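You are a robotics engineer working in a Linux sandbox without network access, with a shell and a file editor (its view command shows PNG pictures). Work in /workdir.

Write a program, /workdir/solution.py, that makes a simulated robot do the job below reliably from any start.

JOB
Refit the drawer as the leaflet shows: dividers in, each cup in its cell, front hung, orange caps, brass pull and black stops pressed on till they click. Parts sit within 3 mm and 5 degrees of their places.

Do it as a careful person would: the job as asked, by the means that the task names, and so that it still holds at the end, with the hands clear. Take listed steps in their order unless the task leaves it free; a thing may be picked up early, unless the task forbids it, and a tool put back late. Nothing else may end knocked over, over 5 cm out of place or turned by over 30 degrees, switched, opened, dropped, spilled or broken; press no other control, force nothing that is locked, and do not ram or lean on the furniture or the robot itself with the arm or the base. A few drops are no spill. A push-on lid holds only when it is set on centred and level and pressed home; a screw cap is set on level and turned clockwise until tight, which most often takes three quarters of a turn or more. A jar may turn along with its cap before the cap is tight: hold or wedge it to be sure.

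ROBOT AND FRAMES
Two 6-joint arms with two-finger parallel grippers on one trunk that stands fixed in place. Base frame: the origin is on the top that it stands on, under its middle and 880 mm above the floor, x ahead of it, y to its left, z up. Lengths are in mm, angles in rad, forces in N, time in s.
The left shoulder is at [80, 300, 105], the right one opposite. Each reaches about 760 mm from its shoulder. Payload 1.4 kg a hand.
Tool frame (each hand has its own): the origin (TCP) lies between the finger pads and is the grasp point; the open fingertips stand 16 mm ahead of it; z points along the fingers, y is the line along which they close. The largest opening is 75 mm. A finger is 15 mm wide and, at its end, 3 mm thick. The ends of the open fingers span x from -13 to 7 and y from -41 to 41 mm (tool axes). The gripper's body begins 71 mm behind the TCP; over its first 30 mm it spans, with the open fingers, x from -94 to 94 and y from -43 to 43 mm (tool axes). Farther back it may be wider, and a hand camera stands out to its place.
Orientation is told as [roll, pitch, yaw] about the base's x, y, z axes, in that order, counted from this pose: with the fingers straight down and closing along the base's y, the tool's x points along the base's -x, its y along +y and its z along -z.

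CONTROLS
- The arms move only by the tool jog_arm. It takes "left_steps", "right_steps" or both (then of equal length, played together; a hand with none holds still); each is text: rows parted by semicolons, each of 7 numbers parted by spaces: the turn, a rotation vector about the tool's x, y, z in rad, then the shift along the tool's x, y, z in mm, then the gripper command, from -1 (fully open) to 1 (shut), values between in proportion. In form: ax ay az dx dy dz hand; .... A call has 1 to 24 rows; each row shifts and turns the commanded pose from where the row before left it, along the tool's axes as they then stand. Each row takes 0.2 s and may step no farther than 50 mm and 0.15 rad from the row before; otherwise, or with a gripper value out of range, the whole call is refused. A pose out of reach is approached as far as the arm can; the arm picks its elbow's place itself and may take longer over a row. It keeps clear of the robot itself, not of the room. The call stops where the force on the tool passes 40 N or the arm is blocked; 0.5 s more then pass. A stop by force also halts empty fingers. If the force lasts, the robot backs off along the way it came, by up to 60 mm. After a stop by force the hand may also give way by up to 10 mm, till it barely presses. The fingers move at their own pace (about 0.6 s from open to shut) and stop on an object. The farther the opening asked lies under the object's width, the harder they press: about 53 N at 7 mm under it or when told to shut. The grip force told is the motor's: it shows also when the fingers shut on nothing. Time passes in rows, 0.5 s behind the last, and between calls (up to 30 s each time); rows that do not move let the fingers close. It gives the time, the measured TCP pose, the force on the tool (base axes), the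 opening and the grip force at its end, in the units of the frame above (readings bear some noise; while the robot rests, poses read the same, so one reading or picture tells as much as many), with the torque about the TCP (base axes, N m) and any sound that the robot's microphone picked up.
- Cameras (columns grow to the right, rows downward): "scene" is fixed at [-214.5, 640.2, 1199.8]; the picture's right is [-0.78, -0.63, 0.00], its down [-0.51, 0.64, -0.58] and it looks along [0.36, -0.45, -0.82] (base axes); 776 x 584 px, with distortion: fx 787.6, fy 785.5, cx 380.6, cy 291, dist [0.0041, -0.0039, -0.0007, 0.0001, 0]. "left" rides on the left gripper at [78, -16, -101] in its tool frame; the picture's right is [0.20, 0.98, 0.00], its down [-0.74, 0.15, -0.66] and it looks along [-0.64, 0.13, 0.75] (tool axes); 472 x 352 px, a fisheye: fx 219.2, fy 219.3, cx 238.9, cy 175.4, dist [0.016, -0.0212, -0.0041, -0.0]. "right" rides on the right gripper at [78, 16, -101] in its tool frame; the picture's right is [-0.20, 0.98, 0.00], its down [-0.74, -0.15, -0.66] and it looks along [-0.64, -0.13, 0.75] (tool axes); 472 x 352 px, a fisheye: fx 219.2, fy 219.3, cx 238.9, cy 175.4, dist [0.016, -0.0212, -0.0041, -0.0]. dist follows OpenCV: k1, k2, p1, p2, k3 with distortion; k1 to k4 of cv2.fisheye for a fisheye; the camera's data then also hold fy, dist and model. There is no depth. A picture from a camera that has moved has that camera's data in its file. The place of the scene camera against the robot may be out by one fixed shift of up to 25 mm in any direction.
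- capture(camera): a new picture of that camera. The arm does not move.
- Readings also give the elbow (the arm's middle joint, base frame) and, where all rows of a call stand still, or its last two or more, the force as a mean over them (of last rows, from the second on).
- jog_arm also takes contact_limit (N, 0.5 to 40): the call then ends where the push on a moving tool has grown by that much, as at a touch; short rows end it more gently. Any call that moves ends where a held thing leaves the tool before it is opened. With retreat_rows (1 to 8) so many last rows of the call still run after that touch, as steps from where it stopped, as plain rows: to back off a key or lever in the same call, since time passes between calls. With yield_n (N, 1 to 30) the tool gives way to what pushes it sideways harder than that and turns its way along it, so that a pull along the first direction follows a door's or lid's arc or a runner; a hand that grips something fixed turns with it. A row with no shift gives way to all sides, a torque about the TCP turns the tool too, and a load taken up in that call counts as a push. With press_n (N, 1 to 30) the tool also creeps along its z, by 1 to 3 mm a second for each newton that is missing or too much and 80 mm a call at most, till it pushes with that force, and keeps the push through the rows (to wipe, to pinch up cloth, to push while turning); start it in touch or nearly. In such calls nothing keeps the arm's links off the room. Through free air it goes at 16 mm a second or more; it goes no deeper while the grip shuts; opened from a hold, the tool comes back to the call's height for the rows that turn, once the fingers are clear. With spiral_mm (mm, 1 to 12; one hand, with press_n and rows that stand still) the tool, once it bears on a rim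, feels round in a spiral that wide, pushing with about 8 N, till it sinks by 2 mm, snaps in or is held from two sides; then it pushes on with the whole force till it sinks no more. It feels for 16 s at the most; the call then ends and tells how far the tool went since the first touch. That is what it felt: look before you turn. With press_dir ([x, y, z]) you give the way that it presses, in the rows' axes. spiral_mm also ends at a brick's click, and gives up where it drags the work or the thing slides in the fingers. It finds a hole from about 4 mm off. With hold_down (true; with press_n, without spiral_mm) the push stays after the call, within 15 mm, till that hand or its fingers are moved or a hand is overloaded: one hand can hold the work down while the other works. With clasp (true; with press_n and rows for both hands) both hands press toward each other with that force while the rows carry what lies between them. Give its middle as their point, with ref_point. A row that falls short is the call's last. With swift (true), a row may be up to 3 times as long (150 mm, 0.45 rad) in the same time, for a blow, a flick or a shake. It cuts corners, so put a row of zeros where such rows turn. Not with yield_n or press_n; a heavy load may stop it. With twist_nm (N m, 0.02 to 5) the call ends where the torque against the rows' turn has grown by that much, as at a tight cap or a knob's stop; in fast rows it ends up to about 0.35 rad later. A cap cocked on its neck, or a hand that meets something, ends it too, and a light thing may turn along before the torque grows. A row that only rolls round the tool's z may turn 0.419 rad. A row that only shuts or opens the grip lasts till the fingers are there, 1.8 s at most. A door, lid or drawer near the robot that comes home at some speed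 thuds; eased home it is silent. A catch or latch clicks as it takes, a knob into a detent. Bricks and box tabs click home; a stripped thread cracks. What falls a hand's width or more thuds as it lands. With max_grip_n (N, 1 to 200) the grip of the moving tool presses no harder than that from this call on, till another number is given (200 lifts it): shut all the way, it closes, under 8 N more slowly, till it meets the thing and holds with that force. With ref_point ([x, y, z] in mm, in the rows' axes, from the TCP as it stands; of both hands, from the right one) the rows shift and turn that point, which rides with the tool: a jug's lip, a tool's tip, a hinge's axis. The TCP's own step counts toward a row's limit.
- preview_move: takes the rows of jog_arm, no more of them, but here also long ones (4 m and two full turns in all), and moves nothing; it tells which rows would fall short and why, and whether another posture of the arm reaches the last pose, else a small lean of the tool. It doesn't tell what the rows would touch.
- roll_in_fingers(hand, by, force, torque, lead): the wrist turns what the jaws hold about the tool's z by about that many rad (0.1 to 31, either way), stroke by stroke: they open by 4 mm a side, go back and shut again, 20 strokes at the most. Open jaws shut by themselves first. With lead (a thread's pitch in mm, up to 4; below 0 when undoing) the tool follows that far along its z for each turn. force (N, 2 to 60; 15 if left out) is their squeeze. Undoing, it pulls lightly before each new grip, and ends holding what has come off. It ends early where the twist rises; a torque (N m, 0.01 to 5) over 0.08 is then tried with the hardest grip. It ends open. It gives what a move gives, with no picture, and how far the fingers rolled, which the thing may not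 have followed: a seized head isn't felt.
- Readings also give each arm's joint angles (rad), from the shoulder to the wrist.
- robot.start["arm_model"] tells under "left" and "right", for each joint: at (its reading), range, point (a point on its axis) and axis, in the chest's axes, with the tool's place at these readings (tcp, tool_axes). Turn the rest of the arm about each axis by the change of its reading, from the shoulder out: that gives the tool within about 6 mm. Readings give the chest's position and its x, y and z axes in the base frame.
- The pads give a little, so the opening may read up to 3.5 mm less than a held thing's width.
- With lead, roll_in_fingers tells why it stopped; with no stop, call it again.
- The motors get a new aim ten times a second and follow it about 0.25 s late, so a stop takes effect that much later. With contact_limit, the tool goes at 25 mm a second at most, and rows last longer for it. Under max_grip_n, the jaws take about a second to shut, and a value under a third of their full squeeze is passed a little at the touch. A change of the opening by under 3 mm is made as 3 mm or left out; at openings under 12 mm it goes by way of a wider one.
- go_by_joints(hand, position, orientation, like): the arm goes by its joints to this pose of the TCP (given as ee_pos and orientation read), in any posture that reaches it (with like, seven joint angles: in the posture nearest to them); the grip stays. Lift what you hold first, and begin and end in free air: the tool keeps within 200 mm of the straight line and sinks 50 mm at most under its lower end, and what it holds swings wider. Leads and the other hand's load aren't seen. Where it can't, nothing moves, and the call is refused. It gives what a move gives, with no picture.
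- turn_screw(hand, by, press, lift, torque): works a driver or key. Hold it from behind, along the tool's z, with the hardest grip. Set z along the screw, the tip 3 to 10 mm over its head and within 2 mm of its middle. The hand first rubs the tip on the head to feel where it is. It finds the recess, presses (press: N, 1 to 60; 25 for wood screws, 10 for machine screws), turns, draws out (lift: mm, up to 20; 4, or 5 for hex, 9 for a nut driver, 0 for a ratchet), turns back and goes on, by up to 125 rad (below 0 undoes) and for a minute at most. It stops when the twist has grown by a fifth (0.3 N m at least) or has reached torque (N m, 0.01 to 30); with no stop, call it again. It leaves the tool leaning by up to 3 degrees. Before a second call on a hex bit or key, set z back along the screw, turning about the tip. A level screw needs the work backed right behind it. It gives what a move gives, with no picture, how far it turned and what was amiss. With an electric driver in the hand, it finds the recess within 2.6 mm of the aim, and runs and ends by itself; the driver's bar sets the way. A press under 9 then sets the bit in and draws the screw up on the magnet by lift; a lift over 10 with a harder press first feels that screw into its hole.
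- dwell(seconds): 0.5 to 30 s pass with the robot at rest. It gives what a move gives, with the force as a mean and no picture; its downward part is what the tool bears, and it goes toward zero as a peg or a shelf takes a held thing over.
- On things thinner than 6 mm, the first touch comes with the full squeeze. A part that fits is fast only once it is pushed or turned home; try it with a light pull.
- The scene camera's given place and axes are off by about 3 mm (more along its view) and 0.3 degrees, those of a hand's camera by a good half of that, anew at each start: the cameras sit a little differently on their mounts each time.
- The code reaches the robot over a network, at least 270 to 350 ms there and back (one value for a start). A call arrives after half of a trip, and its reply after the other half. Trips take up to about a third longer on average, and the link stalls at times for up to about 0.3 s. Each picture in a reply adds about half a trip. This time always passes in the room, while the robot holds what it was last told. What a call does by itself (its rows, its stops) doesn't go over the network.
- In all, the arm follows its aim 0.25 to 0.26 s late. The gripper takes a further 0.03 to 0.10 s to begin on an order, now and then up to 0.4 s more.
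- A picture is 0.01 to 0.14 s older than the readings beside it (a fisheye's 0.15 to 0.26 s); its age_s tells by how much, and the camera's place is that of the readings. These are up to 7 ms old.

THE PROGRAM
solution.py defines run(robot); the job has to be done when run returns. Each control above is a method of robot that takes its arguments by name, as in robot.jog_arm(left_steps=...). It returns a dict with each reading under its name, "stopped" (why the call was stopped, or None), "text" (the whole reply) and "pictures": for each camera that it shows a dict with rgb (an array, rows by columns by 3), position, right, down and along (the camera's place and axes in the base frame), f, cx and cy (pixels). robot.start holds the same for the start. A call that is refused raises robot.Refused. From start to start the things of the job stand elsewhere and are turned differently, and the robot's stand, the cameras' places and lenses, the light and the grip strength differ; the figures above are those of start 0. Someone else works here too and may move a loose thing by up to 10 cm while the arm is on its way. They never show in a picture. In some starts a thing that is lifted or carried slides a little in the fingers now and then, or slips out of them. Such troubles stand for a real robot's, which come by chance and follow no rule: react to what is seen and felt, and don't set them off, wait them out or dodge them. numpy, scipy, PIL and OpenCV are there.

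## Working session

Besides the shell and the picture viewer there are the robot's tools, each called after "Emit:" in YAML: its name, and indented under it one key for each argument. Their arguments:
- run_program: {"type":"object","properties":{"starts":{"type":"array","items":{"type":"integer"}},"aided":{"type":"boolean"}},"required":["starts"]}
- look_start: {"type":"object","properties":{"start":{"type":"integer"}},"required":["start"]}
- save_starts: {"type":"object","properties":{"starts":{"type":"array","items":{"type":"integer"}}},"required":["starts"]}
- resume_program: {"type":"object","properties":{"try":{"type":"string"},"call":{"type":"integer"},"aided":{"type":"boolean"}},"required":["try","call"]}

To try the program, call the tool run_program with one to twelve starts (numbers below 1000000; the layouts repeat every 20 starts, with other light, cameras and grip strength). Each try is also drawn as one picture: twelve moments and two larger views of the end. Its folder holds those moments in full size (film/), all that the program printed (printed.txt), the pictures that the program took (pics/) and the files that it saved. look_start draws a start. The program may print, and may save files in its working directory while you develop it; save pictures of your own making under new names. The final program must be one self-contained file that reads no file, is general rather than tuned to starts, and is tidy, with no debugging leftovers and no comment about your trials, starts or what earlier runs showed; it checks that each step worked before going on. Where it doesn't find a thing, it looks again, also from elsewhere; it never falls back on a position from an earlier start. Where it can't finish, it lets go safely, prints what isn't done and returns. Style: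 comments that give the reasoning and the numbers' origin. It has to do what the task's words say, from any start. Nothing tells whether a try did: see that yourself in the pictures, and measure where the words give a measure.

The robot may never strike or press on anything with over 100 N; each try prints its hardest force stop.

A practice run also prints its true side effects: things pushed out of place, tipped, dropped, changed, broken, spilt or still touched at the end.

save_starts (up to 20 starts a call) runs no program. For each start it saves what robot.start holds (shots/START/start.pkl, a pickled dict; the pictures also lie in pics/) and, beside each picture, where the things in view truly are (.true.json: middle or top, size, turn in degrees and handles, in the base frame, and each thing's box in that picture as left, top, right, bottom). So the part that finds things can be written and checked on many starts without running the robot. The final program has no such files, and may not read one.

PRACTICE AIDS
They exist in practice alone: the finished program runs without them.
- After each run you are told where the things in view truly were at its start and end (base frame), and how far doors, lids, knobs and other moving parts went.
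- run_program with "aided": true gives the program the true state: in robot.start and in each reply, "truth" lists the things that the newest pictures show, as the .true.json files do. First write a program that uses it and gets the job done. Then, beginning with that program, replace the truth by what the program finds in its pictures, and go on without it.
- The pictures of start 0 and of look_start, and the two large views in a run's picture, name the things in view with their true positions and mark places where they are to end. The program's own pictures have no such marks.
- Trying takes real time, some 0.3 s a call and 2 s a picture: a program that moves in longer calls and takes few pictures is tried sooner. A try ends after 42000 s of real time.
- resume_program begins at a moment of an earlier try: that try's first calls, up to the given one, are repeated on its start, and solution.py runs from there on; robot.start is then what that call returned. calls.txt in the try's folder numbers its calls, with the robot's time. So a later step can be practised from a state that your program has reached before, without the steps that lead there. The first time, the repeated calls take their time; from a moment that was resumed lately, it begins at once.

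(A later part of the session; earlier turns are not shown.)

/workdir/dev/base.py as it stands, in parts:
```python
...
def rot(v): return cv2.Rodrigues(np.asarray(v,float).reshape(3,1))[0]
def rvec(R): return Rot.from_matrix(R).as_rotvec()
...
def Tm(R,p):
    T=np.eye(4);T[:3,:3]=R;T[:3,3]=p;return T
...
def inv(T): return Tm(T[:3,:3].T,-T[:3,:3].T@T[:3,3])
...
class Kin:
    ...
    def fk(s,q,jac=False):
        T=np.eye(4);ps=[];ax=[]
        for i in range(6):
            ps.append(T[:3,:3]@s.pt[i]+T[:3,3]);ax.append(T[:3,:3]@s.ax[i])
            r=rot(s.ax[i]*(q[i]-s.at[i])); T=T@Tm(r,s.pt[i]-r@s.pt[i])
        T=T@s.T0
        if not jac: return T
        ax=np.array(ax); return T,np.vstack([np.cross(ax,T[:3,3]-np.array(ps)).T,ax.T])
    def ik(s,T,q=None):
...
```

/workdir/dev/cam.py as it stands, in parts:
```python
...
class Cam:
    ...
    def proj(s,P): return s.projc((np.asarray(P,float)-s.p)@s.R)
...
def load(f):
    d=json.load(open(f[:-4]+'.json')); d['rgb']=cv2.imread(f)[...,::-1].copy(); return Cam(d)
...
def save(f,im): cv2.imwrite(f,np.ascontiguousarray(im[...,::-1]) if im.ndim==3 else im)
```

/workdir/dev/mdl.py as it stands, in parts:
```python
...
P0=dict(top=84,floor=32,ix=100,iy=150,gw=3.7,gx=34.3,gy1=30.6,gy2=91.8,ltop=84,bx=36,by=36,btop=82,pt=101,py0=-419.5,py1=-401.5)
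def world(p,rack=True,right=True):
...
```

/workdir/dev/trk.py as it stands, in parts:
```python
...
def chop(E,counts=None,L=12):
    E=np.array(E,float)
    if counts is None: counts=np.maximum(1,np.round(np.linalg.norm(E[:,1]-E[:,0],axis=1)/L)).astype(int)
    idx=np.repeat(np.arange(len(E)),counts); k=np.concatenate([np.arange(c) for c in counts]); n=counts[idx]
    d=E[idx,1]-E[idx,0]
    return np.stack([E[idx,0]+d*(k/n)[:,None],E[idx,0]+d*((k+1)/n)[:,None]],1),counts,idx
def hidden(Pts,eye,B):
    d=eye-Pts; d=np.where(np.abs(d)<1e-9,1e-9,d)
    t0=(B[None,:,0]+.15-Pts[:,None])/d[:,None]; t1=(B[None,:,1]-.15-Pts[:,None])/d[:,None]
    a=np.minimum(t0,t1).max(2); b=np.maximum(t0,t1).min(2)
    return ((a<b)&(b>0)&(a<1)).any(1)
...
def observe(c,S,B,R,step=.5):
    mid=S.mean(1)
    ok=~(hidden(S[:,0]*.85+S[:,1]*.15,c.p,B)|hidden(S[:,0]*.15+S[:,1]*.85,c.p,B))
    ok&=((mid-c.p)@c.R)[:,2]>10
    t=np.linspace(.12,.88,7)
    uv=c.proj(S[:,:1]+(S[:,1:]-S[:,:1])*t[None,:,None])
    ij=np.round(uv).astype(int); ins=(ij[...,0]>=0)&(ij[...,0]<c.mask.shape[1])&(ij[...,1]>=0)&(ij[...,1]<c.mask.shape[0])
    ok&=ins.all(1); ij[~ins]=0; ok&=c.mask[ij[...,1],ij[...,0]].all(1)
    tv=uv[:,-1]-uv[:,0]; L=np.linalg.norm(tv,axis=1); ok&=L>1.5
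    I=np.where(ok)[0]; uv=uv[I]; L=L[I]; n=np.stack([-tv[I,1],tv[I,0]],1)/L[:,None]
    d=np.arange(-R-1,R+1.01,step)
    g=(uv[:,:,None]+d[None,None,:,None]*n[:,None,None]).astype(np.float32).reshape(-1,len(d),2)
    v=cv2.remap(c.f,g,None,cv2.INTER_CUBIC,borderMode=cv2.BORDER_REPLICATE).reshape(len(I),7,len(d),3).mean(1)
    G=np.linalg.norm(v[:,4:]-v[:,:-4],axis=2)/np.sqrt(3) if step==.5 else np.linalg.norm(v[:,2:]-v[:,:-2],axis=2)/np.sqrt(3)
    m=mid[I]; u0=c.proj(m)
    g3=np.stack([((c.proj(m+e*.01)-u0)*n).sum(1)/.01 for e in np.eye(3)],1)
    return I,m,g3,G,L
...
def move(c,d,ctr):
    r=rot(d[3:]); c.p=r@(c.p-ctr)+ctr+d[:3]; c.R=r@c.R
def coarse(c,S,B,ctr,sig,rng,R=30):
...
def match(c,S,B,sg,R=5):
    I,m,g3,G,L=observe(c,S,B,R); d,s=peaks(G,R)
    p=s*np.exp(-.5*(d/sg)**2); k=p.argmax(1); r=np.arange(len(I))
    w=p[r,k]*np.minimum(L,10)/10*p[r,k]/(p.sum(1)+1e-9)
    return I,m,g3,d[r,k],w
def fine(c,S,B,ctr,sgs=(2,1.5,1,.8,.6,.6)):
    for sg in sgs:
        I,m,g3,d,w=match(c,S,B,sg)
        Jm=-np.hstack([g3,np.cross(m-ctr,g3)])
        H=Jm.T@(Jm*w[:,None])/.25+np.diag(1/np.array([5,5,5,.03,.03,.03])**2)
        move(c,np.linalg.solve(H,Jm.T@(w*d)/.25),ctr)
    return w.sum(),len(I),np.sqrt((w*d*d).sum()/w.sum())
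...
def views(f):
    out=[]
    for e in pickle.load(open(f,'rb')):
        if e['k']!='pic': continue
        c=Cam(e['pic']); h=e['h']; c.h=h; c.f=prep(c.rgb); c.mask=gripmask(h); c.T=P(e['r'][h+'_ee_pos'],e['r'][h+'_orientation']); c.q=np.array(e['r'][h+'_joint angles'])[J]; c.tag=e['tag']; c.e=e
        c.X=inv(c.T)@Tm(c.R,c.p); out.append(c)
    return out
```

View /workdir/v/a.png

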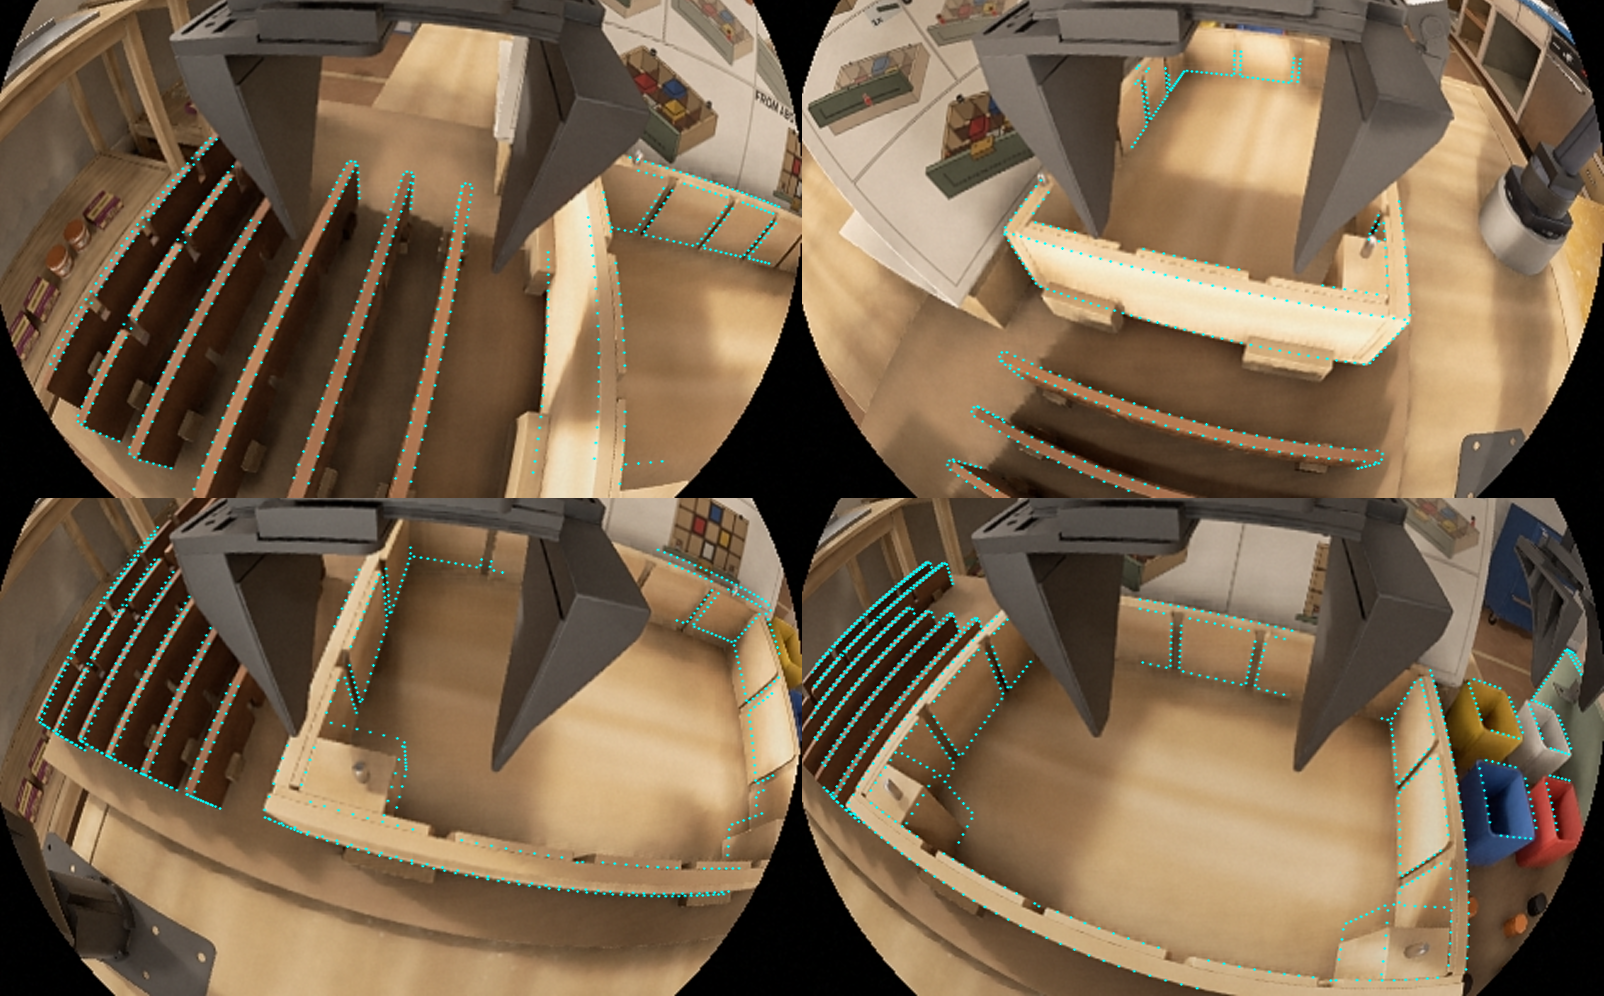

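```bash
cd /workdir; cat >> dev/trk.py <<'EOF'
def joint(V,build,p,free,its=(1.5,1,.8,.6,.5,.5),scan=(),cams=True):
    p=dict(p); E,B,N=build(p); S,cn,idx=chop(E)
    for k,rg in scan:
        sc=[]
        for dv in rg:
            E,B,N=build({**p,k:p[k]+dv}); S2,_,_=chop(E,cn)
            if dv==rg[0]: ch=np.abs(S2-S).max((1,2))>1e-6
            sc.append(sum(match(c,S2[ch],B,.7,3)[4].sum() for c in V))
        p[k]+=rg[int(np.argmax(sc))]; E,B,N=build(p); S,_,_=chop(E,cn)
    for sg in its:
        E,B,N=build(p); S,_,_=chop(E,cn)
        D=np.stack([(chop(build({**p,k:p[k]+.01})[0],cn)[0]-S).mean(1)/.01 for k in free],2)
        H=np.eye(len(free))/9; b=np.zeros(len(free)); st=[]
        for c in V:
            I,m,g3,d,w=match(c,S,B,sg); ctr=c.p.copy()
            Jc=-np.hstack([g3,np.cross(m-ctr,g3)]); Jp=np.einsum('ij,ijk->ik',g3,D[I]); w=w/.25
            A=Jc.T@(Jc*w[:,None])+np.diag(1/np.array([5,5,5,.03,.03,.03])**2)*(1 if cams else 1e9); C=Jc.T@(Jp*w[:,None]); bc=Jc.T@(w*d); Ai=np.linalg.inv(A)
            H+=Jp.T@(Jp*w[:,None])-C.T@Ai@C; b+=Jp.T@(w*d)-C.T@Ai@bc; st.append((c,Ai,C,bc,ctr))
        x=np.linalg.solve(H,b)
        for k,v in zip(free,x): p[k]+=v
        for c,Ai,C,bc,ctr in st: move(c,Ai@(bc-C@x),ctr)
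    print({k:'%.2f+-%.2f'%(p[k],s) for k,s in zip(free,np.sqrt(np.diag(np.linalg.inv(H))))})
    return p
def mosaic(V,B,o,a,b,w,h,pw=4):
    j,i=np.meshgrid(np.arange(w),np.arange(h)); Pts=np.array(o,float)+j[...,None]*np.array(a)+i[...,None]*np.array(b)
    acc=np.zeros((h,w,3));W=np.zeros((h,w))+1e-30; nrm=np.cross(b,a); nrm=nrm/np.linalg.norm(nrm)
    for c in V:
        uv=c.proj(Pts).astype(np.float32); m=cv2.remap(c.mask,uv,None,cv2.INTER_NEAREST).astype(float)
        d=c.p-Pts; r=np.linalg.norm(d,axis=2); co=np.maximum(d@nrm/r,0)
        if B is not None:
            s=Pts[::8,::8]; hd=hidden(s.reshape(-1,3)+nrm*1.5,c.p,B).reshape(s.shape[:2]); m*=cv2.resize((~hd).astype(np.float32),(w,h))
        m=cv2.erode(m,np.ones((5,5))); m=cv2.GaussianBlur(m,(0,0),3)*(m>0)
        k=m*(co*100/r)**pw; acc+=cv2.remap(c.rgb,uv,None,cv2.INTER_CUBIC)*k[...,None]; W+=k
    return (acc/W[...,None]).astype(np.uint8)
def grid(im,x0,dx,y0,dy,st=10):
    im=np.ascontiguousarray(im); h,w=im.shape[:2]
    for ax,(o,d,n) in enumerate(((x0,dx,w),(y0,dy,h))):
        lo,hi=sorted((o,o+d*n))
        for v in np.arange(np.ceil(lo/st)*st,hi,st):
            k=int(round((v-o)/d))
            if ax==0: cv2.line(im,(k,0),(k,8),(0,255,255),1); cv2.putText(im,'%d'%v,(k-10,20),0,.35,(0,255,255),1)
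            else: cv2.line(im,(0,k),(8,k),(0,255,255),1); cv2.putText(im,'%d'%v,(10,k+4),0,.35,(0,255,255),1)
    return im
EOF
cat > dev/t.py <<'EOF'
from mdl import *
P0.update(bx=32,by=34)
E,B,N=world(P0); S,cn,idx=chop(E)
V=views('runs/005_start1/log.pkl')[:30]+views('runs/005_start0/log.pkl')[:30]+views('runs/006_start2/log.pkl')[:29]+views('runs/005_start0/log.pkl')[33:43]+views('runs/005_start1/log.pkl')[33:43]; rng=np.random.default_rng(0)
for i,c in enumerate(V):
    ctr=c.T[:3,3]; sig=np.array([6,6,6,.04,.04,.04])
    a=coarse(c,S,B,ctr,sig,rng); b=coarse(c,S,B,ctr,sig/3,rng,15); r=fine(c,S,B,ctr)
free=list(P0)
r=np.arange(-6,6.1,.75)
p=joint(V,world,P0,free,scan=[(k,r) for k in ('top','floor','ltop','btop','bx','by','pt','py0','py1')])
E,B,N=world(p); S,cn,idx=chop(E)
for c in V: coarse(c,S,B,c.T[:3,3],sig/4,rng,15); fine(c,S,B,c.T[:3,3])
p=joint(V,world,p,free,scan=[(k,r) for k in ('top','floor','ltop','btop','bx','by','pt','py0','py1')])
pickle.dump((V,p),open('dev/V.pkl','wb'))
for i,c in enumerate(V[30:]):
    T=Tm(c.R,c.p)@inv(c.X); ctr=c.T[:3,3]
    print(i+30,np.round(T[:3,3]-ctr).astype(int),np.round(np.degrees(rvec(T[:3,:3]@c.T[:3,:3].T)),1),end=' | ')
EOF
python3 dev/t.py | sed 's/  */ /g'
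```

```text
Traceback (most recent call last):
  File "/workdir/dev/t.py", line 10, in <module>
    p=joint(V,world,P0,free,scan=[(k,r) for k in ('top','floor','ltop','btop','bx','by','pt','py0','py1')])
  File "/workdir/dev/trk.py", line 109, in joint
    sc.append(sum(match(c,S2[ch],B,.7,3)[4].sum() for c in V))
              ~~~^^^^^^^^^^^^^^^^^^^^^^^^^^^^^^^^^^^^^^^^^^^^
  File "/workdir/dev/trk.py", line 109, in <genexpr>
    sc.append(sum(match(c,S2[ch],B,.7,3)[4].sum() for c in V))
                  ~~~~~^^^^^^^^^^^^^^^^^
  File "/workdir/dev/trk.py", line 77, in match
    I,m,g3,G,L=observe(c,S,B,R); d,s=peaks(G,R)
               ~~~~~~~^^^^^^^^^
  File "/workdir/dev/trk.py", line 51, in observe
    v=cv2.remap(c.f,g,None,cv2.INTER_CUBIC,borderMode=cv2.BORDER_REPLICATE).reshape(len(I),7,len(d),3).mean(1)
      ~~~~~~~~~^^^^^^^^^^^^^^^^^^^^^^^^^^^^^^^^^^^^^^^^^^^^^^^^^^^^^^^^^^^^
cv2.error: OpenCV(4.12.0) /io/opencv/modules/imgproc/src/imgwarp.cpp:1703: error: (-215:Assertion failed) !_map1.empty() in function 'remap'
```

```bash
cd /workdir; python3 - <<'EOF'
s=open('dev/trk.py').read()
s=s.replace("    d=np.arange(-R-1,R+1.01,step)\n","    d=np.arange(-R-1,R+1.01,step)\n    if not len(I): return I,np.zeros((0,3)),np.zeros((0,3)),np.zeros((0,len(d)-int(2/step))),L\n")
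open('dev/trk.py','w').write(s)
EOF
time python3 dev/t.py | sed 's/  */ /g'
```

```text
{'top': '85.54+-0.04', 'floor': '29.85+-0.06', 'ix': '99.96+-0.02', 'iy': '149.95+-0.03', 'gw': '3.30+-0.02', 'gx': '34.04+-0.04', 'gy1': '29.99+-0.04', 'gy2': '90.01+-0.04', 'ltop': '85.59+-0.04', 'bx': '24.94+-0.04', 'by': '35.92+-0.05', 'btop': '85.11+-0.09', 'pt': '100.75+-0.07', 'py0': '-419.62+-0.11', 'py1': '-401.72+-0.09'}
{'top': '85.71+-0.04', 'floor': '30.06+-0.06', 'ix': '99.98+-0.02', 'iy': '149.94+-0.03', 'gw': '3.30+-0.02', 'gx': '34.05+-0.04', 'gy1': '29.99+-0.04', 'gy2': '90.01+-0.04', 'ltop': '85.77+-0.04', 'bx': '24.93+-0.04', 'by': '35.92+-0.05', 'btop': '85.32+-0.09', 'pt': '100.74+-0.07', 'py0': '-419.47+-0.11', 'py1': '-401.58+-0.09'}
30 [-1 1 1] [-0.2 -0.4 -1. ] | 31 [-1 1 0] [-0. -0.2 -1. ] | 32 [ 1 -1 -1] [-0.6 -1. -1. ] | 33 [-1 0 1] [-0.3 -0.5 -1.1] | 34 [ 1 -1 1] [-0. -0.6 -0.8] | 35 [-2 -1 1] [-0.3 -0.7 -1.6] | 36 [ 1 -1 0] [-0. -0.4 -0.8] | 37 [ 0 -1 0] [ 0.5 -0.1 -0.8] | 38 [ 1 -2 -2] [ 0.2 -0.6 -1.1] | 39 [ 1 -2 -3] [ 0.5 -0.7 -1. ] | 40 [ 1 0 -4] [ 1. -1. -1.] | 41 [ 1 -3 -5] [ 0.7 -0.4 -1. ] | 42 [ 2 -2 -5] [ 0.9 1.6 -1. ] | 43 [ 0 -2 -3] [ 0.8 -0.5 -1.2] | 44 [-2 0 -2] [ 0.6 -0.6 -1.5] | 45 [ 0 -1 -3] [-0. -1. -1.1] | 46 [ 0 0 -4] [ 0.5 -0.5 -1.1] | 47 [-2 -2 -4] [ 0.5 -0.5 -1.2] | 48 [-2 0 -2] [ 0.6 -0.3 -1.2] | 49 [-1 -1 -1] [ 0.3 -0.5 -1.2] | 50 [-1 -1 -1] [ 0.3 -0.5 -1.2] | 51 [-2 0 -3] [ 0.8 -0.1 -1.3] | 52 [-2 -1 -6] [ 1.4 -0.4 -1.2] | 53 [ 0 1 -4] [ 1. -0.5 -1. ] | 54 [-2 1 -3] [ 0.8 -0.3 -1.2] | 55 [ 1 0 -3] [ 0.7 -0.3 -0.7] | 56 [ 0 -2 -4] [ 0.7 -0.4 -1.5] | 57 [-3 -1 -1] [ 0.5 -0.3 -1.6] | 58 [-3 -1 -1] [ 0.4 -0.2 -1.4] | 59 [-1 0 1] [ 0. -0.5 -1. ] | 60 [0 0 2] [ 1.6 -1.2 -2.4] | 61 [-1 1 2] [ 1.5 -1. -2.5] | 62 [0 2 3] [ 1.4 -1.1 -2.5]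 | 63 [2 4 0] [-0.1 -1.7 -2.8] | 64 [-4 1 2] [ 1.3 -0.7 -2.4] | 65 [-1 2 2] [ 1.5 -1.2 -1.9] | 66 [-2 -3 5] [ 2.2 -2.3 -1.6] | 67 [ 1 -4 3] [ 0.8 -2.6 -1.9] | 68 [ 1 -4 3] [ 1. -2.1 -2.3] | 69 [ 3 -3 5] [ 1.1 -1.9 -2.2] | 70 [0 1 3] [ 0.9 -1.4 -2.3] | 71 [-1 -1 3] [ 1. -1.5 -2.2] | 72 [-1 0 2] [ 1.2 -1.6 -2.2] | 73 [-2 -2 2] [ 1.2 -1.4 -2.6] | 74 [-3 0 2] [ 1.1 -0.6 -2. ] | 75 [-7 0 1] [ 0.9 -1.2 -2.9] | 76 [-4 0 0] [ 0.7 -0.1 -2.2] | 77 [-4 1 -2] [ 0.4 -0.1 -2.2] | 78 [-7 0 -3] [ 0.1 -0. -2. ] | 79 [-1 1 1] [ 0.1 3. -1.9] | 80 [-4 4 1] [ 0.8 -0.4 -1.9] | 81 [0 4 0] [ 0.5 -1.1 -2.5] | 82 [-3 2 -1] [ 0.9 -0.3 -2.1] | 83 [-4 3 1] [ 0.8 -0.4 -2.2] | 84 [-2 2 2] [ 1.2 -0.8 -2.2] | 85 [-3 2 0] [ 0.9 -0.2 -2.3] | 86 [-3 2 1] [ 0.9 -0.2 -2.2] | 87 [-1 3 0] [ 1. -0.4 -2.4] | 88 [0 1 2] [ 1.4 -1.2 -2.3] | 89 [-2 2 1] [ 1.4 -0.4 2.5] | 90 [-3 3 1] [ 1.2 -0.3 2.4] | 91 [-3 4 0] [ 1. -0.4 2.4] | 92 [ 0 5 -1] [ 1.5 -0.9 2.2] | 93 [-4 1 0] [ 0.9 -0.2 2.4] | 94 [-3 3 0] [ 0.9 -0.2 3. ] | 95 [-3 3 0] [ 1.1 -0.4 2.8] | 96 [-2 2 0] [ 0.7 -0.2 2.8] | 97 [-3 1 -1] [ 0.3 -0.3 2.7] | 98 [-2 1 -3] [-0.2 -0.3 2.8] | 99 [ 2 -2 -2] [ 1.4 -1.7 -1.5] | 100 [ 2 0 -1] [ 1.1 -1.7 -1.6] | 101 [ 2 1 -1] [ 1.1 -1.7 -1.6] | 102 [ 4 1 -5] [ 0.5 -2.5 -1.7] | 103 [-2 5 -1] [ 2.1 -1.2 -1.7] | 104 [-1 5 -1] [ 1.7 -1.2 -1.1] | 105 [ 0 6 -2] [ 1.4 -1.5 -1.3] | 106 [ 1 2 -1] [ 1.7 -1.3 -1.2] | 107 [ 0 4 -5] [ 1.5 -1. -1.4] | 108 [-1 4 -3] [ 1.7 -0.5 -1.2] | 
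real	1m22.253s
user	1m50.965s
sys	0m0.782s
```

```bash
cd /workdir; cat > dev/t.py <<'EOF'
from mdl import *
V,p=pickle.load(open('dev/V.pkl','rb')); E,B,N=world(p)
r=.2
a=grid(mosaic(V,B,[180,170,86],[0,-r,0],[r,0,0],750,420,8)[::-1],170,-r,180+420*r,-r)
b=grid(mosaic(V,B,[397,160,105],[0,-r,0],[0,0,-r],750,420,8),160,-r,105,-r)
c=grid(mosaic(V,B,[190,150,105],[r,0,0],[0,0,-r],750,420,8),190,r,105,-r)
d=grid(mosaic(V,B,[340,170,86],[0,-r,0],[r,0,0],750,420,8)[::-1],170,-r,340+420*r,-r)
save('v/a.png',np.vstack([np.hstack([d,b]),np.hstack([a,c])]))
EOF
sed -i 's/nrm=np.cross(b,a); nrm=nrm\/np.linalg.norm(nrm)/nrm=np.cross(b,a); nrm=nrm\/np.linalg.norm(nrm); nrm=-nrm if nrm[2]<-.5 else nrm/' dev/trk.py; python3 dev/t.py
```

```text
(no output)
```

View /workdir/v/a.png

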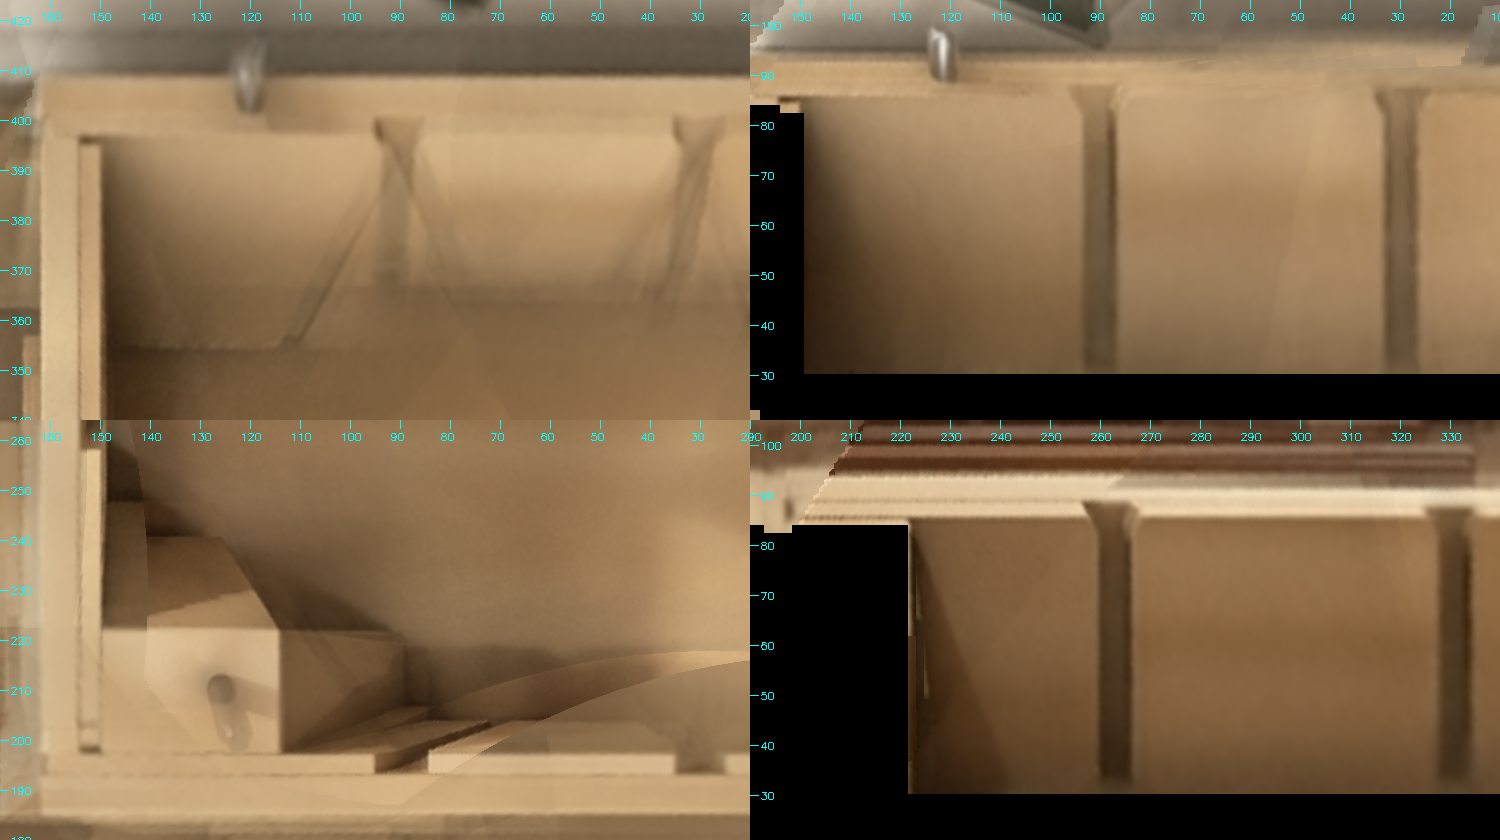

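```bash
cd /workdir; cat > dev/t.py <<'EOF'
from mdl import *
V,p=pickle.load(open('dev/V.pkl','rb')); E,B,N=world(p)
def topv(x0,y0,z,r,w,h,B=B,pw=8,VV=V): return grid(mosaic(VV,B,[x0,y0,z],[0,-r,0],[r,0,0],w,h,pw)[::-1],y0,-r,x0+(h-1)*r,-r)
a=topv(180,-360,89,.2,375,400,None,12)
b=topv(290,-375,101,.25,300,400,None,12)
c=topv(140,-245,38,.25,400,400,None,12)
d=topv(150,440,52,.8,425,400,None,6)
e=grid(mosaic(V,None,[290,-401.5,115],[-.2,0,0],[0,0,-.2],700,400,10),290,-.2,115,-.2)
f=grid(mosaic(V,B,[170,220,60],[.28,0,0],[0,0,-.28],800,200,6),170,.28,60,-.28)
g=grid(mosaic(V,B,[170,368,60],[.4,0,0],[0,0,-.4],800,200,6),170,.4,60,-.4)
save('v/a.png',np.vstack([np.hstack([a,b,c,d]),np.hstack([e,np.vstack([f,g])])]))
EOF
python3 dev/t.py
```

```text
(no output)
```

View /workdir/v/a.png

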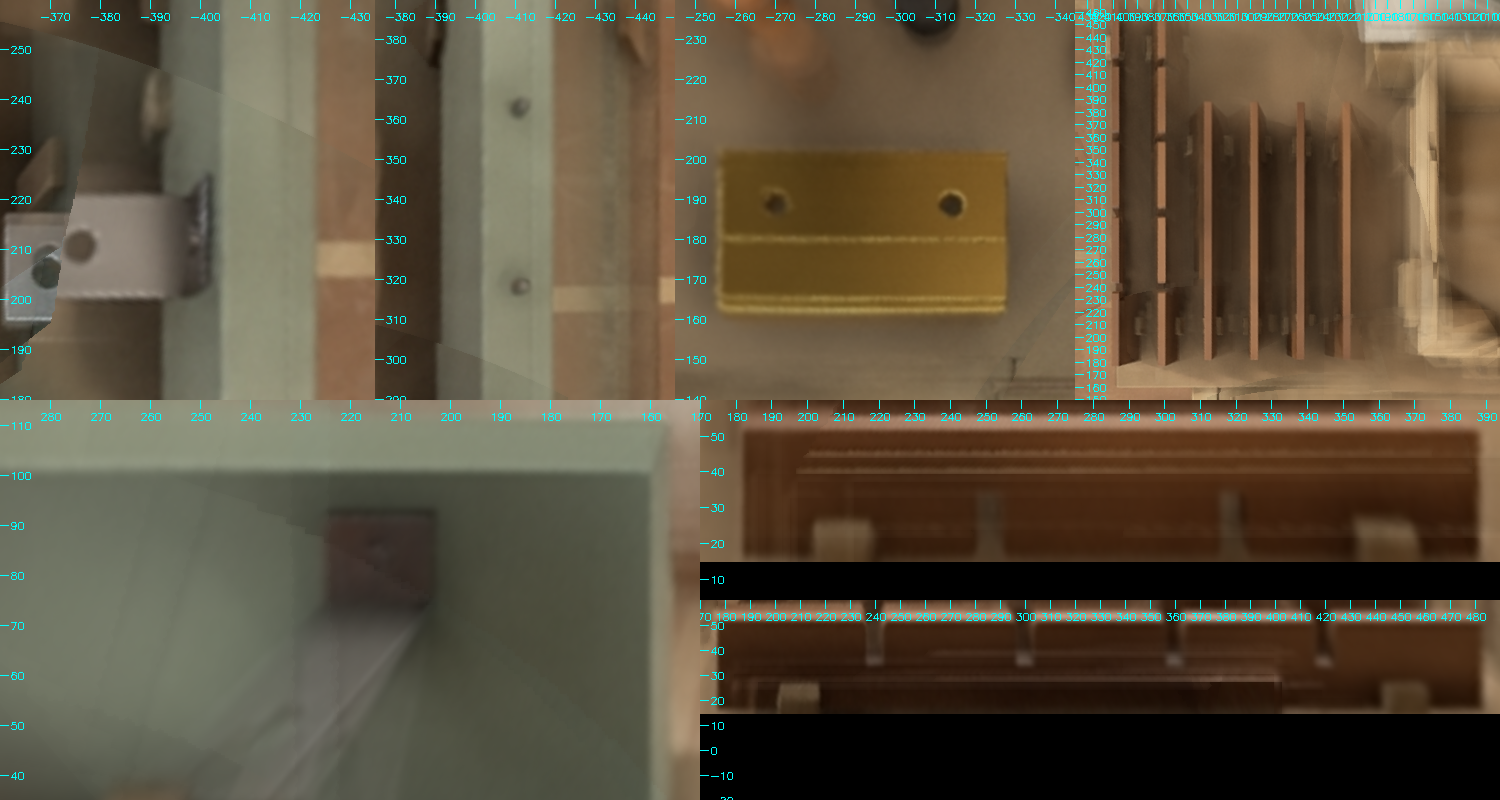

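```bash
cd /workdir; cat > dev/feat.py <<'EOF'
from mdl import *
V,pw=pickle.load(open('dev/V.pkl','rb')); _,BW,_=world(pw)
def circ(x,y,z,r,n=12):
    a=np.arange(n)*2*np.pi/n; h=np.pi/n
    return [([x+r*np.cos(t)+r*h*np.sin(t),y+r*np.sin(t)-r*h*np.cos(t),z],[x+r*np.cos(t)-r*h*np.sin(t),y+r*np.sin(t)+r*h*np.cos(t),z]) for t in a]
def cyl(c,x,y,z0,z1,r):
    d=c.p[:2]-[x,y]; D=np.linalg.norm(d); a=np.arctan2(d[1],d[0]); b=np.arccos(min(r/D,1))
    return [([x+r*np.cos(a+s*b),y+r*np.sin(a+s*b),z0],[x+r*np.cos(a+s*b),y+r*np.sin(a+s*b),z1]) for s in (-1,1)]
def fit(build,p,scan=(),B=BW,dmax=230):
    p=dict(p); free=list(p)
    def segs(p,c): return chop(build(p,c),cn)[0]
    cn=chop(build(p,V[0]),L=8)[1]
    VV=[c for c in V if np.linalg.norm(segs(p,c).mean(1)-c.p,axis=1).min()<dmax]
    for k,rg in scan:
        sc=[sum(match(c,segs({**p,k:p[k]+dv},c),B,.6,3)[4].sum() for c in VV) for dv in rg]; p[k]+=rg[int(np.argmax(sc))]
    for sg in (1.5,1,1,.7,.7,.5,.5):
        H=np.eye(len(free))/4;b=np.zeros(len(free))
        for c in VV:
            S=segs(p,c); I,m,g3,d,w=match(c,S,B,sg); w=w*(np.linalg.norm(m-c.p,axis=1)<dmax)/.25
            D=np.stack([(segs({**p,k:p[k]+.01},c)-S).mean(1)/.01 for k in free],2)
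            Jp=np.einsum('ij,ijk->ik',g3,D[I]); H+=Jp.T@(Jp*w[:,None]); b+=Jp.T@(w*d)
        for k,v in zip(free,np.linalg.solve(H,b)): p[k]+=v
    print(len(VV),' '.join('%s=%.2f(%.2f)'%(k,p[k],s) for k,s in zip(free,np.sqrt(np.diag(np.linalg.inv(H))))))
    return p
if __name__=='__main__':
    r=np.arange(-3,3.1,.75)
    fit(lambda p,c:sum([cyl(c,p['x'],s*p['y'],87,96,p['r']) for s in (-1,1)],[]),dict(x=210,y=126,r=2.7),[('x',r)])
    fit(lambda p,c:sum([cyl(c,p['x'],s*p['y'],87,94,p['r']) for s in (-1,1)],[]),dict(x=403,y=120,r=2.5),[('x',r)],dmax=260)
    fit(lambda p,c:sum([cyl(c,340+s*p['x'],p['y'],101.5,106,p['r']) for s in (-1,1)],[]),dict(x=22,y=-410.5,r=2),dmax=260)
    def br(p,c):
        E=[]
        for s in (-1,1):
            x=340+s*p['x']; E+=circ(x,p['hy'],p['z'],p['r'],8)
            E+=[([x+k*p['w'],-398,p['z']],[x+k*p['w'],p['ye'],p['z']]) for k in (-1,1)]+[([x-p['w'],p['ye'],p['z']],[x+p['w'],p['ye'],p['z']])]
            E+=[([x+k*p['w'],-399.5,p['z']],[x+k*p['w'],-399.5,p['zt']]) for k in (-1,1)]+[([x-p['w'],-401.5,p['zt']],[x+p['w'],-401.5,p['zt']])]
        return E
    fit(br,dict(x=126,hy=-376.5,z=75,r=3.5,w=11,ye=-366.5,zt=92),[('z',r),('hy',r),('zt',r)])
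    def pl(p,c):
        z=p['z'];E=circ(p['hx'],-292+p['hy'],z,p['r'],8)+circ(p['hx'],-292-p['hy'],z,p['r'],8)
        E+=[([p['x0'],-292+s*p['w'],z],[p['x1'],-292+s*p['w'],z]) for s in (-1,1)]+[([p[k],-292-p['w'],z],[p[k],-292+p['w'],z]) for k in ('x0','x1')]
        return E
    fit(pl,dict(z=38,hx=189,hy=22,r=2.7,x0=162.5,x1=203,w=36),[('z',r),('hx',r),('x1',r),('x0',r)])
    def cup(p,c):
        E=[]
        for x,y in ((315,-309),(315,-227),(407,-244),(407,-326)):
            for a,b in ((p['a'],p['b']),(p['a']-p['t'],p['b']-p['t'])):
                E+=[([x-22,y+s*b,p['z']],[x+22,y+s*b,p['z']]) for s in (-1,1)]+[([x+s*a,y-18,p['z']],[x+s*a,y+18,p['z']]) for s in (-1,1)]
            E+=[([x-22,y+s*p['b0'],16],[x+22,y+s*p['b0'],16]) for s in (-1,1)]+[([x+s*p['a0'],y-18,16],[x+s*p['a0'],y+18,16]) for s in (-1,1)]
        return E
    B2=BW.copy(); B2[-4:,0,:2]+=2.5; B2[-4:,1,:2]-=2.5; B2[-4:,1,2]-=1
    fit(cup,dict(a=30,b=26,t=2.5,z=68,a0=29,b0=25),[('a0',r),('b0',r)],B=B2)
    fit(lambda p,c:[([p['x'],-420,16],[p['x'],420,16])]+[([170,s*p['y'],16],[500,s*p['y'],16]) for s in (-1,1)],dict(x=150,y=430),[('x',np.arange(-15,15,1.5)),('y',np.arange(-10,10,1.5))],B=BW[:-13],dmax=330)
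EOF
time python3 dev/feat.py
cat > dev/t.py <<'EOF'
from mdl import *
from scipy.optimize import least_squares
V,p=pickle.load(open('dev/V.pkl','rb'))
d=pickle.load(open('shots/1/start.pkl','rb')); K={h:Kin(d['arm_model'][h]) for h in ('left','right')}
for name,VV in (('L1',V[:30]),('L0',V[30:60]),('R2',V[60:89])):
    k=K[VV[0].h]; Q=[k.ik(c.T,c.q) for c in VV]
    out=[]; prev=None
    for c,q in zip(VV,Q):
        dq=k.ik(Tm(c.R,c.p)@inv(c.X),q)-q; e=q-k.ik(c.e['cmd'],q); out.append(np.r_[q,dq*1000,e*1000])
    out=np.array(out); print(name,'mean',out[:,6:12].mean(0).round(0),'std',out[:,6:12].std(0).round(1))
    if name=='L0':
        for o in out[:30:2]: print(o[:6].round(2),o[6:12].round().astype(int),o[12:].round().astype(int))
    for j in range(6):
        A=np.c_[np.ones(len(out)),np.sign(out[:,12+j]),out[:,1],out[:,1]+out[:,2],out[:,1:4].sum(1)]
        x,*_=np.linalg.lstsq(A,out[:,6+j],rcond=None); print('  ',j,x.round(1),'res',(out[:,6+j]-A@x).std().round(1))
EOF
python3 dev/t.py | sed 's/  */ /g'
```

```text
93 x=210.01(0.08) y=125.85(0.11) r=2.83(0.07)
45 x=405.82(0.38) y=120.62(0.15) r=1.83(0.14)
29 x=22.26(0.27) y=-411.08(0.32) r=2.08(0.21)
30 x=126.48(0.06) hy=-376.52(0.15) z=75.62(0.12) r=3.42(0.10) w=11.01(0.06) ye=-366.10(0.10) zt=93.79(0.14)
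32 z=35.16(0.15) hx=190.00(0.13) hy=22.09(0.12) r=2.49(0.08) x0=162.99(0.05) x1=203.58(0.08) w=36.11(0.06)
41 a=30.33(0.05) b=26.40(0.04) t=2.52(0.05) z=67.56(0.06) a0=27.89(0.18) b0=22.88(2.00)
109 x=150.07(0.03) y=428.70(0.07)
L1 mean [ 19. -58. 64. -77. -1. 70.] std [19. 21.7 31.9 23.1 14.9 18.3]
 0 [ 35.4 4.3 22.9 -51.7 21.7] res 17.1
 1 [-200. 12.3 25.3 -103.2 100.7] res 18.2
 2 [ 190.7 15.6 47. 122.7 -113.1] res 26.2
 3 [-84.2 6.9 -61.5 -53.6 37.9] res 18.7
 4 [ 73.1 3.6 14. -12.2 -17.7] res 13.8
 5 [ 9.2 0.2 27.5 -40.5 39.5] res 16.7
L0 mean [ 7. 1. 6. -6. 7. -13.] std [6.2 9.6 6.3 5.8 9.1 5.9]
[0.02 0.18 1.58 1.38 1.56 0.01] [ -1 -10 8 -5 -3 -18] [ -4 23 -10 -6 -9 -7]
[-0.1 0.13 1.86 1.41 1.59 -0.08] [ 2 -10 7 -13 -7 -17] [ 11 -17 -7 -18 -9 18]
[ 0.04 0.02 1.79 1.32 1.57 -1.44] [ 2 -8 5 -8 0 -13] [-10 16 -9 -14 3 12]
[ 0.3 -0.02 1.75 1.41 1.57 -0.88] [ 3 -3 2 -6 2 -10] [-10 -12 16 -7 -4 12]
[ 0.79 0.25 1.49 1.4 1.56 -0.79] [ 8 -1 10 -14 10 -10] [ 0 -25 32 -18 -9 -11]
[ 0.96 0.56 1.05 1.39 1.47 -0.6 ] [ 8 4 10 -9 23 -13] [ -6 -24 12 27 12 -11]
[ 1.18 0.4 1.31 1.45 1.57 -0.4 ] [-10 34 -23 14 -19 -29] [ -3 13 -3 13 -5 -14]
[ 0.77 -0.04 1.85 1.34 1.57 0.75] [19 -1 8 -6 14 -7] [ 0 14 -9 4 -2 -28]
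[0.91 0.41 1.32 1.47 1.48 0.9 ] [ 8 6 6 -9 14 -11] [ -2 -27 29 -3 -11 -17]
[0.68 0.27 1.5 1.4 1.56 0.68] [13 -1 7 -3 11 -7] [ 4 18 -2 8 -6 11]
[0.47 0.49 1.19 1.45 1.57 0.48] [ 9 -5 10 -10 8 -12] [ 3 -18 17 -12 -4 10]
[1.07 0.68 0.83 1.47 1.81 1.03] [ 11 13 0 2 15 -13] [ -3 -35 36 -19 -21 -18]
[0.69 0.39 1.57 1.2 1.58 0.69] [ 10 2 7 -4 14 -12] [ 7 19 -11 15 9 9]
[ 0.8 0.39 1.3 1.45 1.58 -0.23] [ 13 4 10 -11 13 -14] [ 6 -20 26 -17 7 -24]
[0.48 0.06 1.72 1.38 1.58 1.75] [ 13 -3 5 -2 8 -12] [ 6 16 -10 7 11 -19]
 0 [ 45.6 3.3 0.6 -19.2 -1.6] res 5.2
 1 [-31.8 4.3 20.2 -44.1 33.2] res 7.3
 2 [ 9.1 3. -0.8 27.8 -16.6] res 5.6
 3 [ 52.2 3.3 -5. -15.3 -9.4] res 4.6
 4 [ 45.8 1.3 14.1 -10.3 -7.7] res 8.1
 5 [-12.3 2.8 -1.5 -19.5 10.8] res 5.3
R2 mean [-10. -20. 15. -13. -18. 29.] std [16. 11.3 13.1 10.9 12.3 17.8]
 0 [-106.6 2.3 55.8 93. -23.9] res 10.9
 1 [-88.1 3.2 7.7 -12.8 28. ] res 10.9
 2 [ 67.8 2.8 27.8 17.4 -27.5] res 10.6
 3 [ 80.7 3.1 -20.8 17.3 -38.6] res 8.0
 4 [-167.8 -4.6 36.4 36. 24.9] res 8.4
 5 [-162.4 0.4 58. 102.4 0.9] res 11.9
real	0m14.063s
user	0m14.088s
sys	0m0.133s
```

```bash
cd /workdir; cat > dev/kinfit.py <<'EOF'
from mdl import *
from scipy.optimize import least_squares
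V,p=pickle.load(open('dev/V.pkl','rb')); E,B,N=world(p); S,_,_=chop(E)
d=pickle.load(open('shots/1/start.pkl','rb')); K={h:Kin(d['arm_model'][h]) for h in ('left','right')}
G=[V[:30],V[30:60],V[60:89],V[89:99],V[99:]]
def tau(k,q):
    T=np.eye(4);ps=[];ax=[]
    for i in range(6):
        ps.append(T[:3,:3]@k.pt[i]+T[:3,3]);ax.append(T[:3,:3]@k.ax[i]); r=rot(k.ax[i]*(q[i]-k.at[i])); T=T@Tm(r,k.pt[i]-r@k.pt[i])
    T=T@k.T0
    ms=[(1,.7,(ps[1]+ps[2])/2),(2,.6,(ps[2]+ps[3])/2),(2,.35,ps[3]),(3,.4,ps[4]),(4,.35,ps[5]),(5,.7,T[:3,:3]@[-35,0,-100]+T[:3,3])]
    return np.array([sum(m*9.81e-3*np.cross(c-ps[i],[0,0,-1])@ax[i] for j,m,c in ms if j>=i) for i in range(6)])
for c in V:
    k=K[c.h]; c.qr=k.ik(c.T,c.q); c.s=np.clip((c.qr-k.ik(c.e['cmd'],c.qr))/np.array([3,8,8,6,4,7])*1000,-1,1); c.tau=tau(k,c.qr)
    I,m,g3,dd,w=match(c,S,B,.6); Jc=np.hstack([g3,np.cross(m-c.p,g3)]); H=Jc.T@(Jc*w[:,None])/.5**2
    c.W=np.linalg.cholesky(np.linalg.inv(np.linalg.inv(H+1e-6*np.eye(6))+np.diag([.2,.2,.2,.001,.001,.001])**2)).T; c.n=w.sum()
def pred(c,g,sh):
    T=K[c.h].fk(c.qr+g[:6]+sh[:6]*c.tau+sh[6:12]*c.s); return T@c.X@Tm(rot(g[9:12]),g[6:9])
def err(c,T): return np.r_[c.p-T[:3,3],rvec(c.R@T[:3,:3].T)]
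def res(x,use):
    sh=x[:12]*use; o=[x[:12]/.05]
    for i,VV in enumerate(G):
        g=x[12+12*i:24+12*i]; o.append(g/np.r_[[.04]*6,[1.5]*3,[.003]*3])
        o+= [c.W@err(c,pred(c,g,sh)) for c in VV]
    return np.concatenate(o)
for use in (np.zeros(12),np.r_[np.ones(6),np.zeros(6)],np.ones(12)):
    r=least_squares(res,np.zeros(72),args=(use,),loss='soft_l1',x_scale='jac',max_nfev=15); x=r.x
    print('cost',r.cost,'comp',(x[:6]*1000).round(1),'lash',(x[6:12]*1000).round(1))
for i,VV in enumerate(G):
    g=x[12+12*i:24+12*i]; e=np.array([err(c,pred(c,g,x[:12])) for c in VV]); print(i,(g[:6]*1000).round(),g[6:9].round(1),(g[9:]*1000).round(1),'med',np.median(abs(e[:,:3]),0).round(2),(np.median(abs(e[:,3:]),0)*1000).round(1),'bad',[(j,int(VV[j].n),round(np.linalg.norm(a[:3]),1)) for j,a in enumerate(e) if np.linalg.norm(a[:3])>2])
print(np.array([c.tau for c in V]).min(0),np.array([c.tau for c in V]).max(0))
EOF
time python3 dev/kinfit.py | sed 's/  */ /g; s/np.float64//g'
```

```text
cost 2554.9874555708275 comp [0. 0. 0. 0. 0. 0.] lash [0. 0. 0. 0. 0. 0.]
cost 2441.706354195995 comp [ 0. 0.4 -0.3 14.4 -7.9 -3.9] lash [-0. 0. 0. -0. -0. -0.]
cost 2211.0568969073383 comp [ 0. 0.7 -0.3 15.4 8.6 0.9] lash [ 3. -0.8 -0.2 1.1 1.5 2.4]
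0 [ 20. -17. -7. -23. -3. 42.] [ 0.6 -9. 0.1] [-21.1 7.6 -32.3] med [4.39 4.18 1.65] [ 4.2 11. 1.9] bad [(0, 133, (6.0)), (1, 160, (5.3)), (2, 140, (7.0)), (3, 92, (10.2)), (4, 129, (12.9)), (5, 138, (17.6)), (6, 165, (9.3)), (7, 80, (12.2)), (8, 92, (11.1)), (9, 80, (11.3)), (10, 86, (9.6)), (11, 77, (13.5)), (12, 51, (15.5)), (13, 73, (7.9)), (14, 175, (3.8)), (15, 178, (3.4)), (16, 213, (3.2)), (20, 163, (3.5)), (21, 88, (5.8)), (22, 142, (4.5)), (23, 106, (3.8)), (25, 82, (10.7)), (26, 114, (8.3)), (27, 119, (6.7)), (28, 131, (9.6)), (29, 138, (6.1))]
1 [ 4. 4. -1. -3. 2. -13.] [ 0.8 -0.9 -0.5] [-6.3 -0.6 3.4] med [1.54 0.7 1.08] [5.9 6.6 1.5] bad [(0, 135, (2.7)), (1, 153, (2.0)), (2, 136, (2.2)), (3, 109, (3.4)), (4, 143, (3.0)), (5, 122, (5.5)), (6, 159, (2.2)), (7, 78, (3.0)), (8, 77, (2.2)), (9, 81, (3.0)), (10, 94, (2.1)), (11, 75, (3.9)), (12, 54, (5.2)), (13, 79, (3.2)), (14, 161, (2.9)), (22, 131, (3.0)), (29, 140, (3.0))]
2 [ 1. -4. -3. -2. -5. 25.] [-0.4 -1.3 -1.9] [-5.2 -0.3 20.7] med [1.64 1.36 1.32] [ 5.4 10.8 1.6] bad [(0, 78, (2.9)), (3, 44, (3.2)), (4, 29, (5.2)), (5, 77, (2.1)), (6, 43, (12.2)), (7, 44, (9.9)), (8, 52, (8.5)), (9, 45, (8.4)), (10, 58, (2.2)), (11, 48, (3.1)), (12, 57, (3.7)), (13, 70, (5.6)), (14, 79, (3.2)), (15, 46, (10.3)), (16, 82, (4.8)), (17, 73, (5.2)), (18, 76, (7.5)), (19, 64, (5.9)), (20, 103, (2.7)), (22, 149, (2.6)), (23, 107, (2.1)), (28, 78, (2.6))]
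3 [ 3. -5. 3. 4. -6. -31.] [ 1.8 -1.5 -0.2] [-10. 9.4 -3.2] med [0.7 0.42 0.52] [5.5 2.2 1.5] bad [(0, 85, (2.6)), (9, 133, (3.2))]
4 [ -2. -6. 1. -13. -6. 14.] [-0.2 -3.2 0.8] [-13.1 1. 14.8] med [0.46 1.58 0.57] [3. 1.5 1.2] bad [(0, 69, (3.8)), (1, 65, (2.1)), (3, 45, (2.4)), (4, 25, (4.9)), (5, 48, (3.3)), (6, 100, (4.6)), (8, 142, (3.6))]
[ 0. 2.678 4.599 -0.378 -0.089 -0.001] [0. 9.86 5.435 0.387 0.114 0.002]
real	0m44.342s
user	0m48.303s
sys	0m0.304s
```

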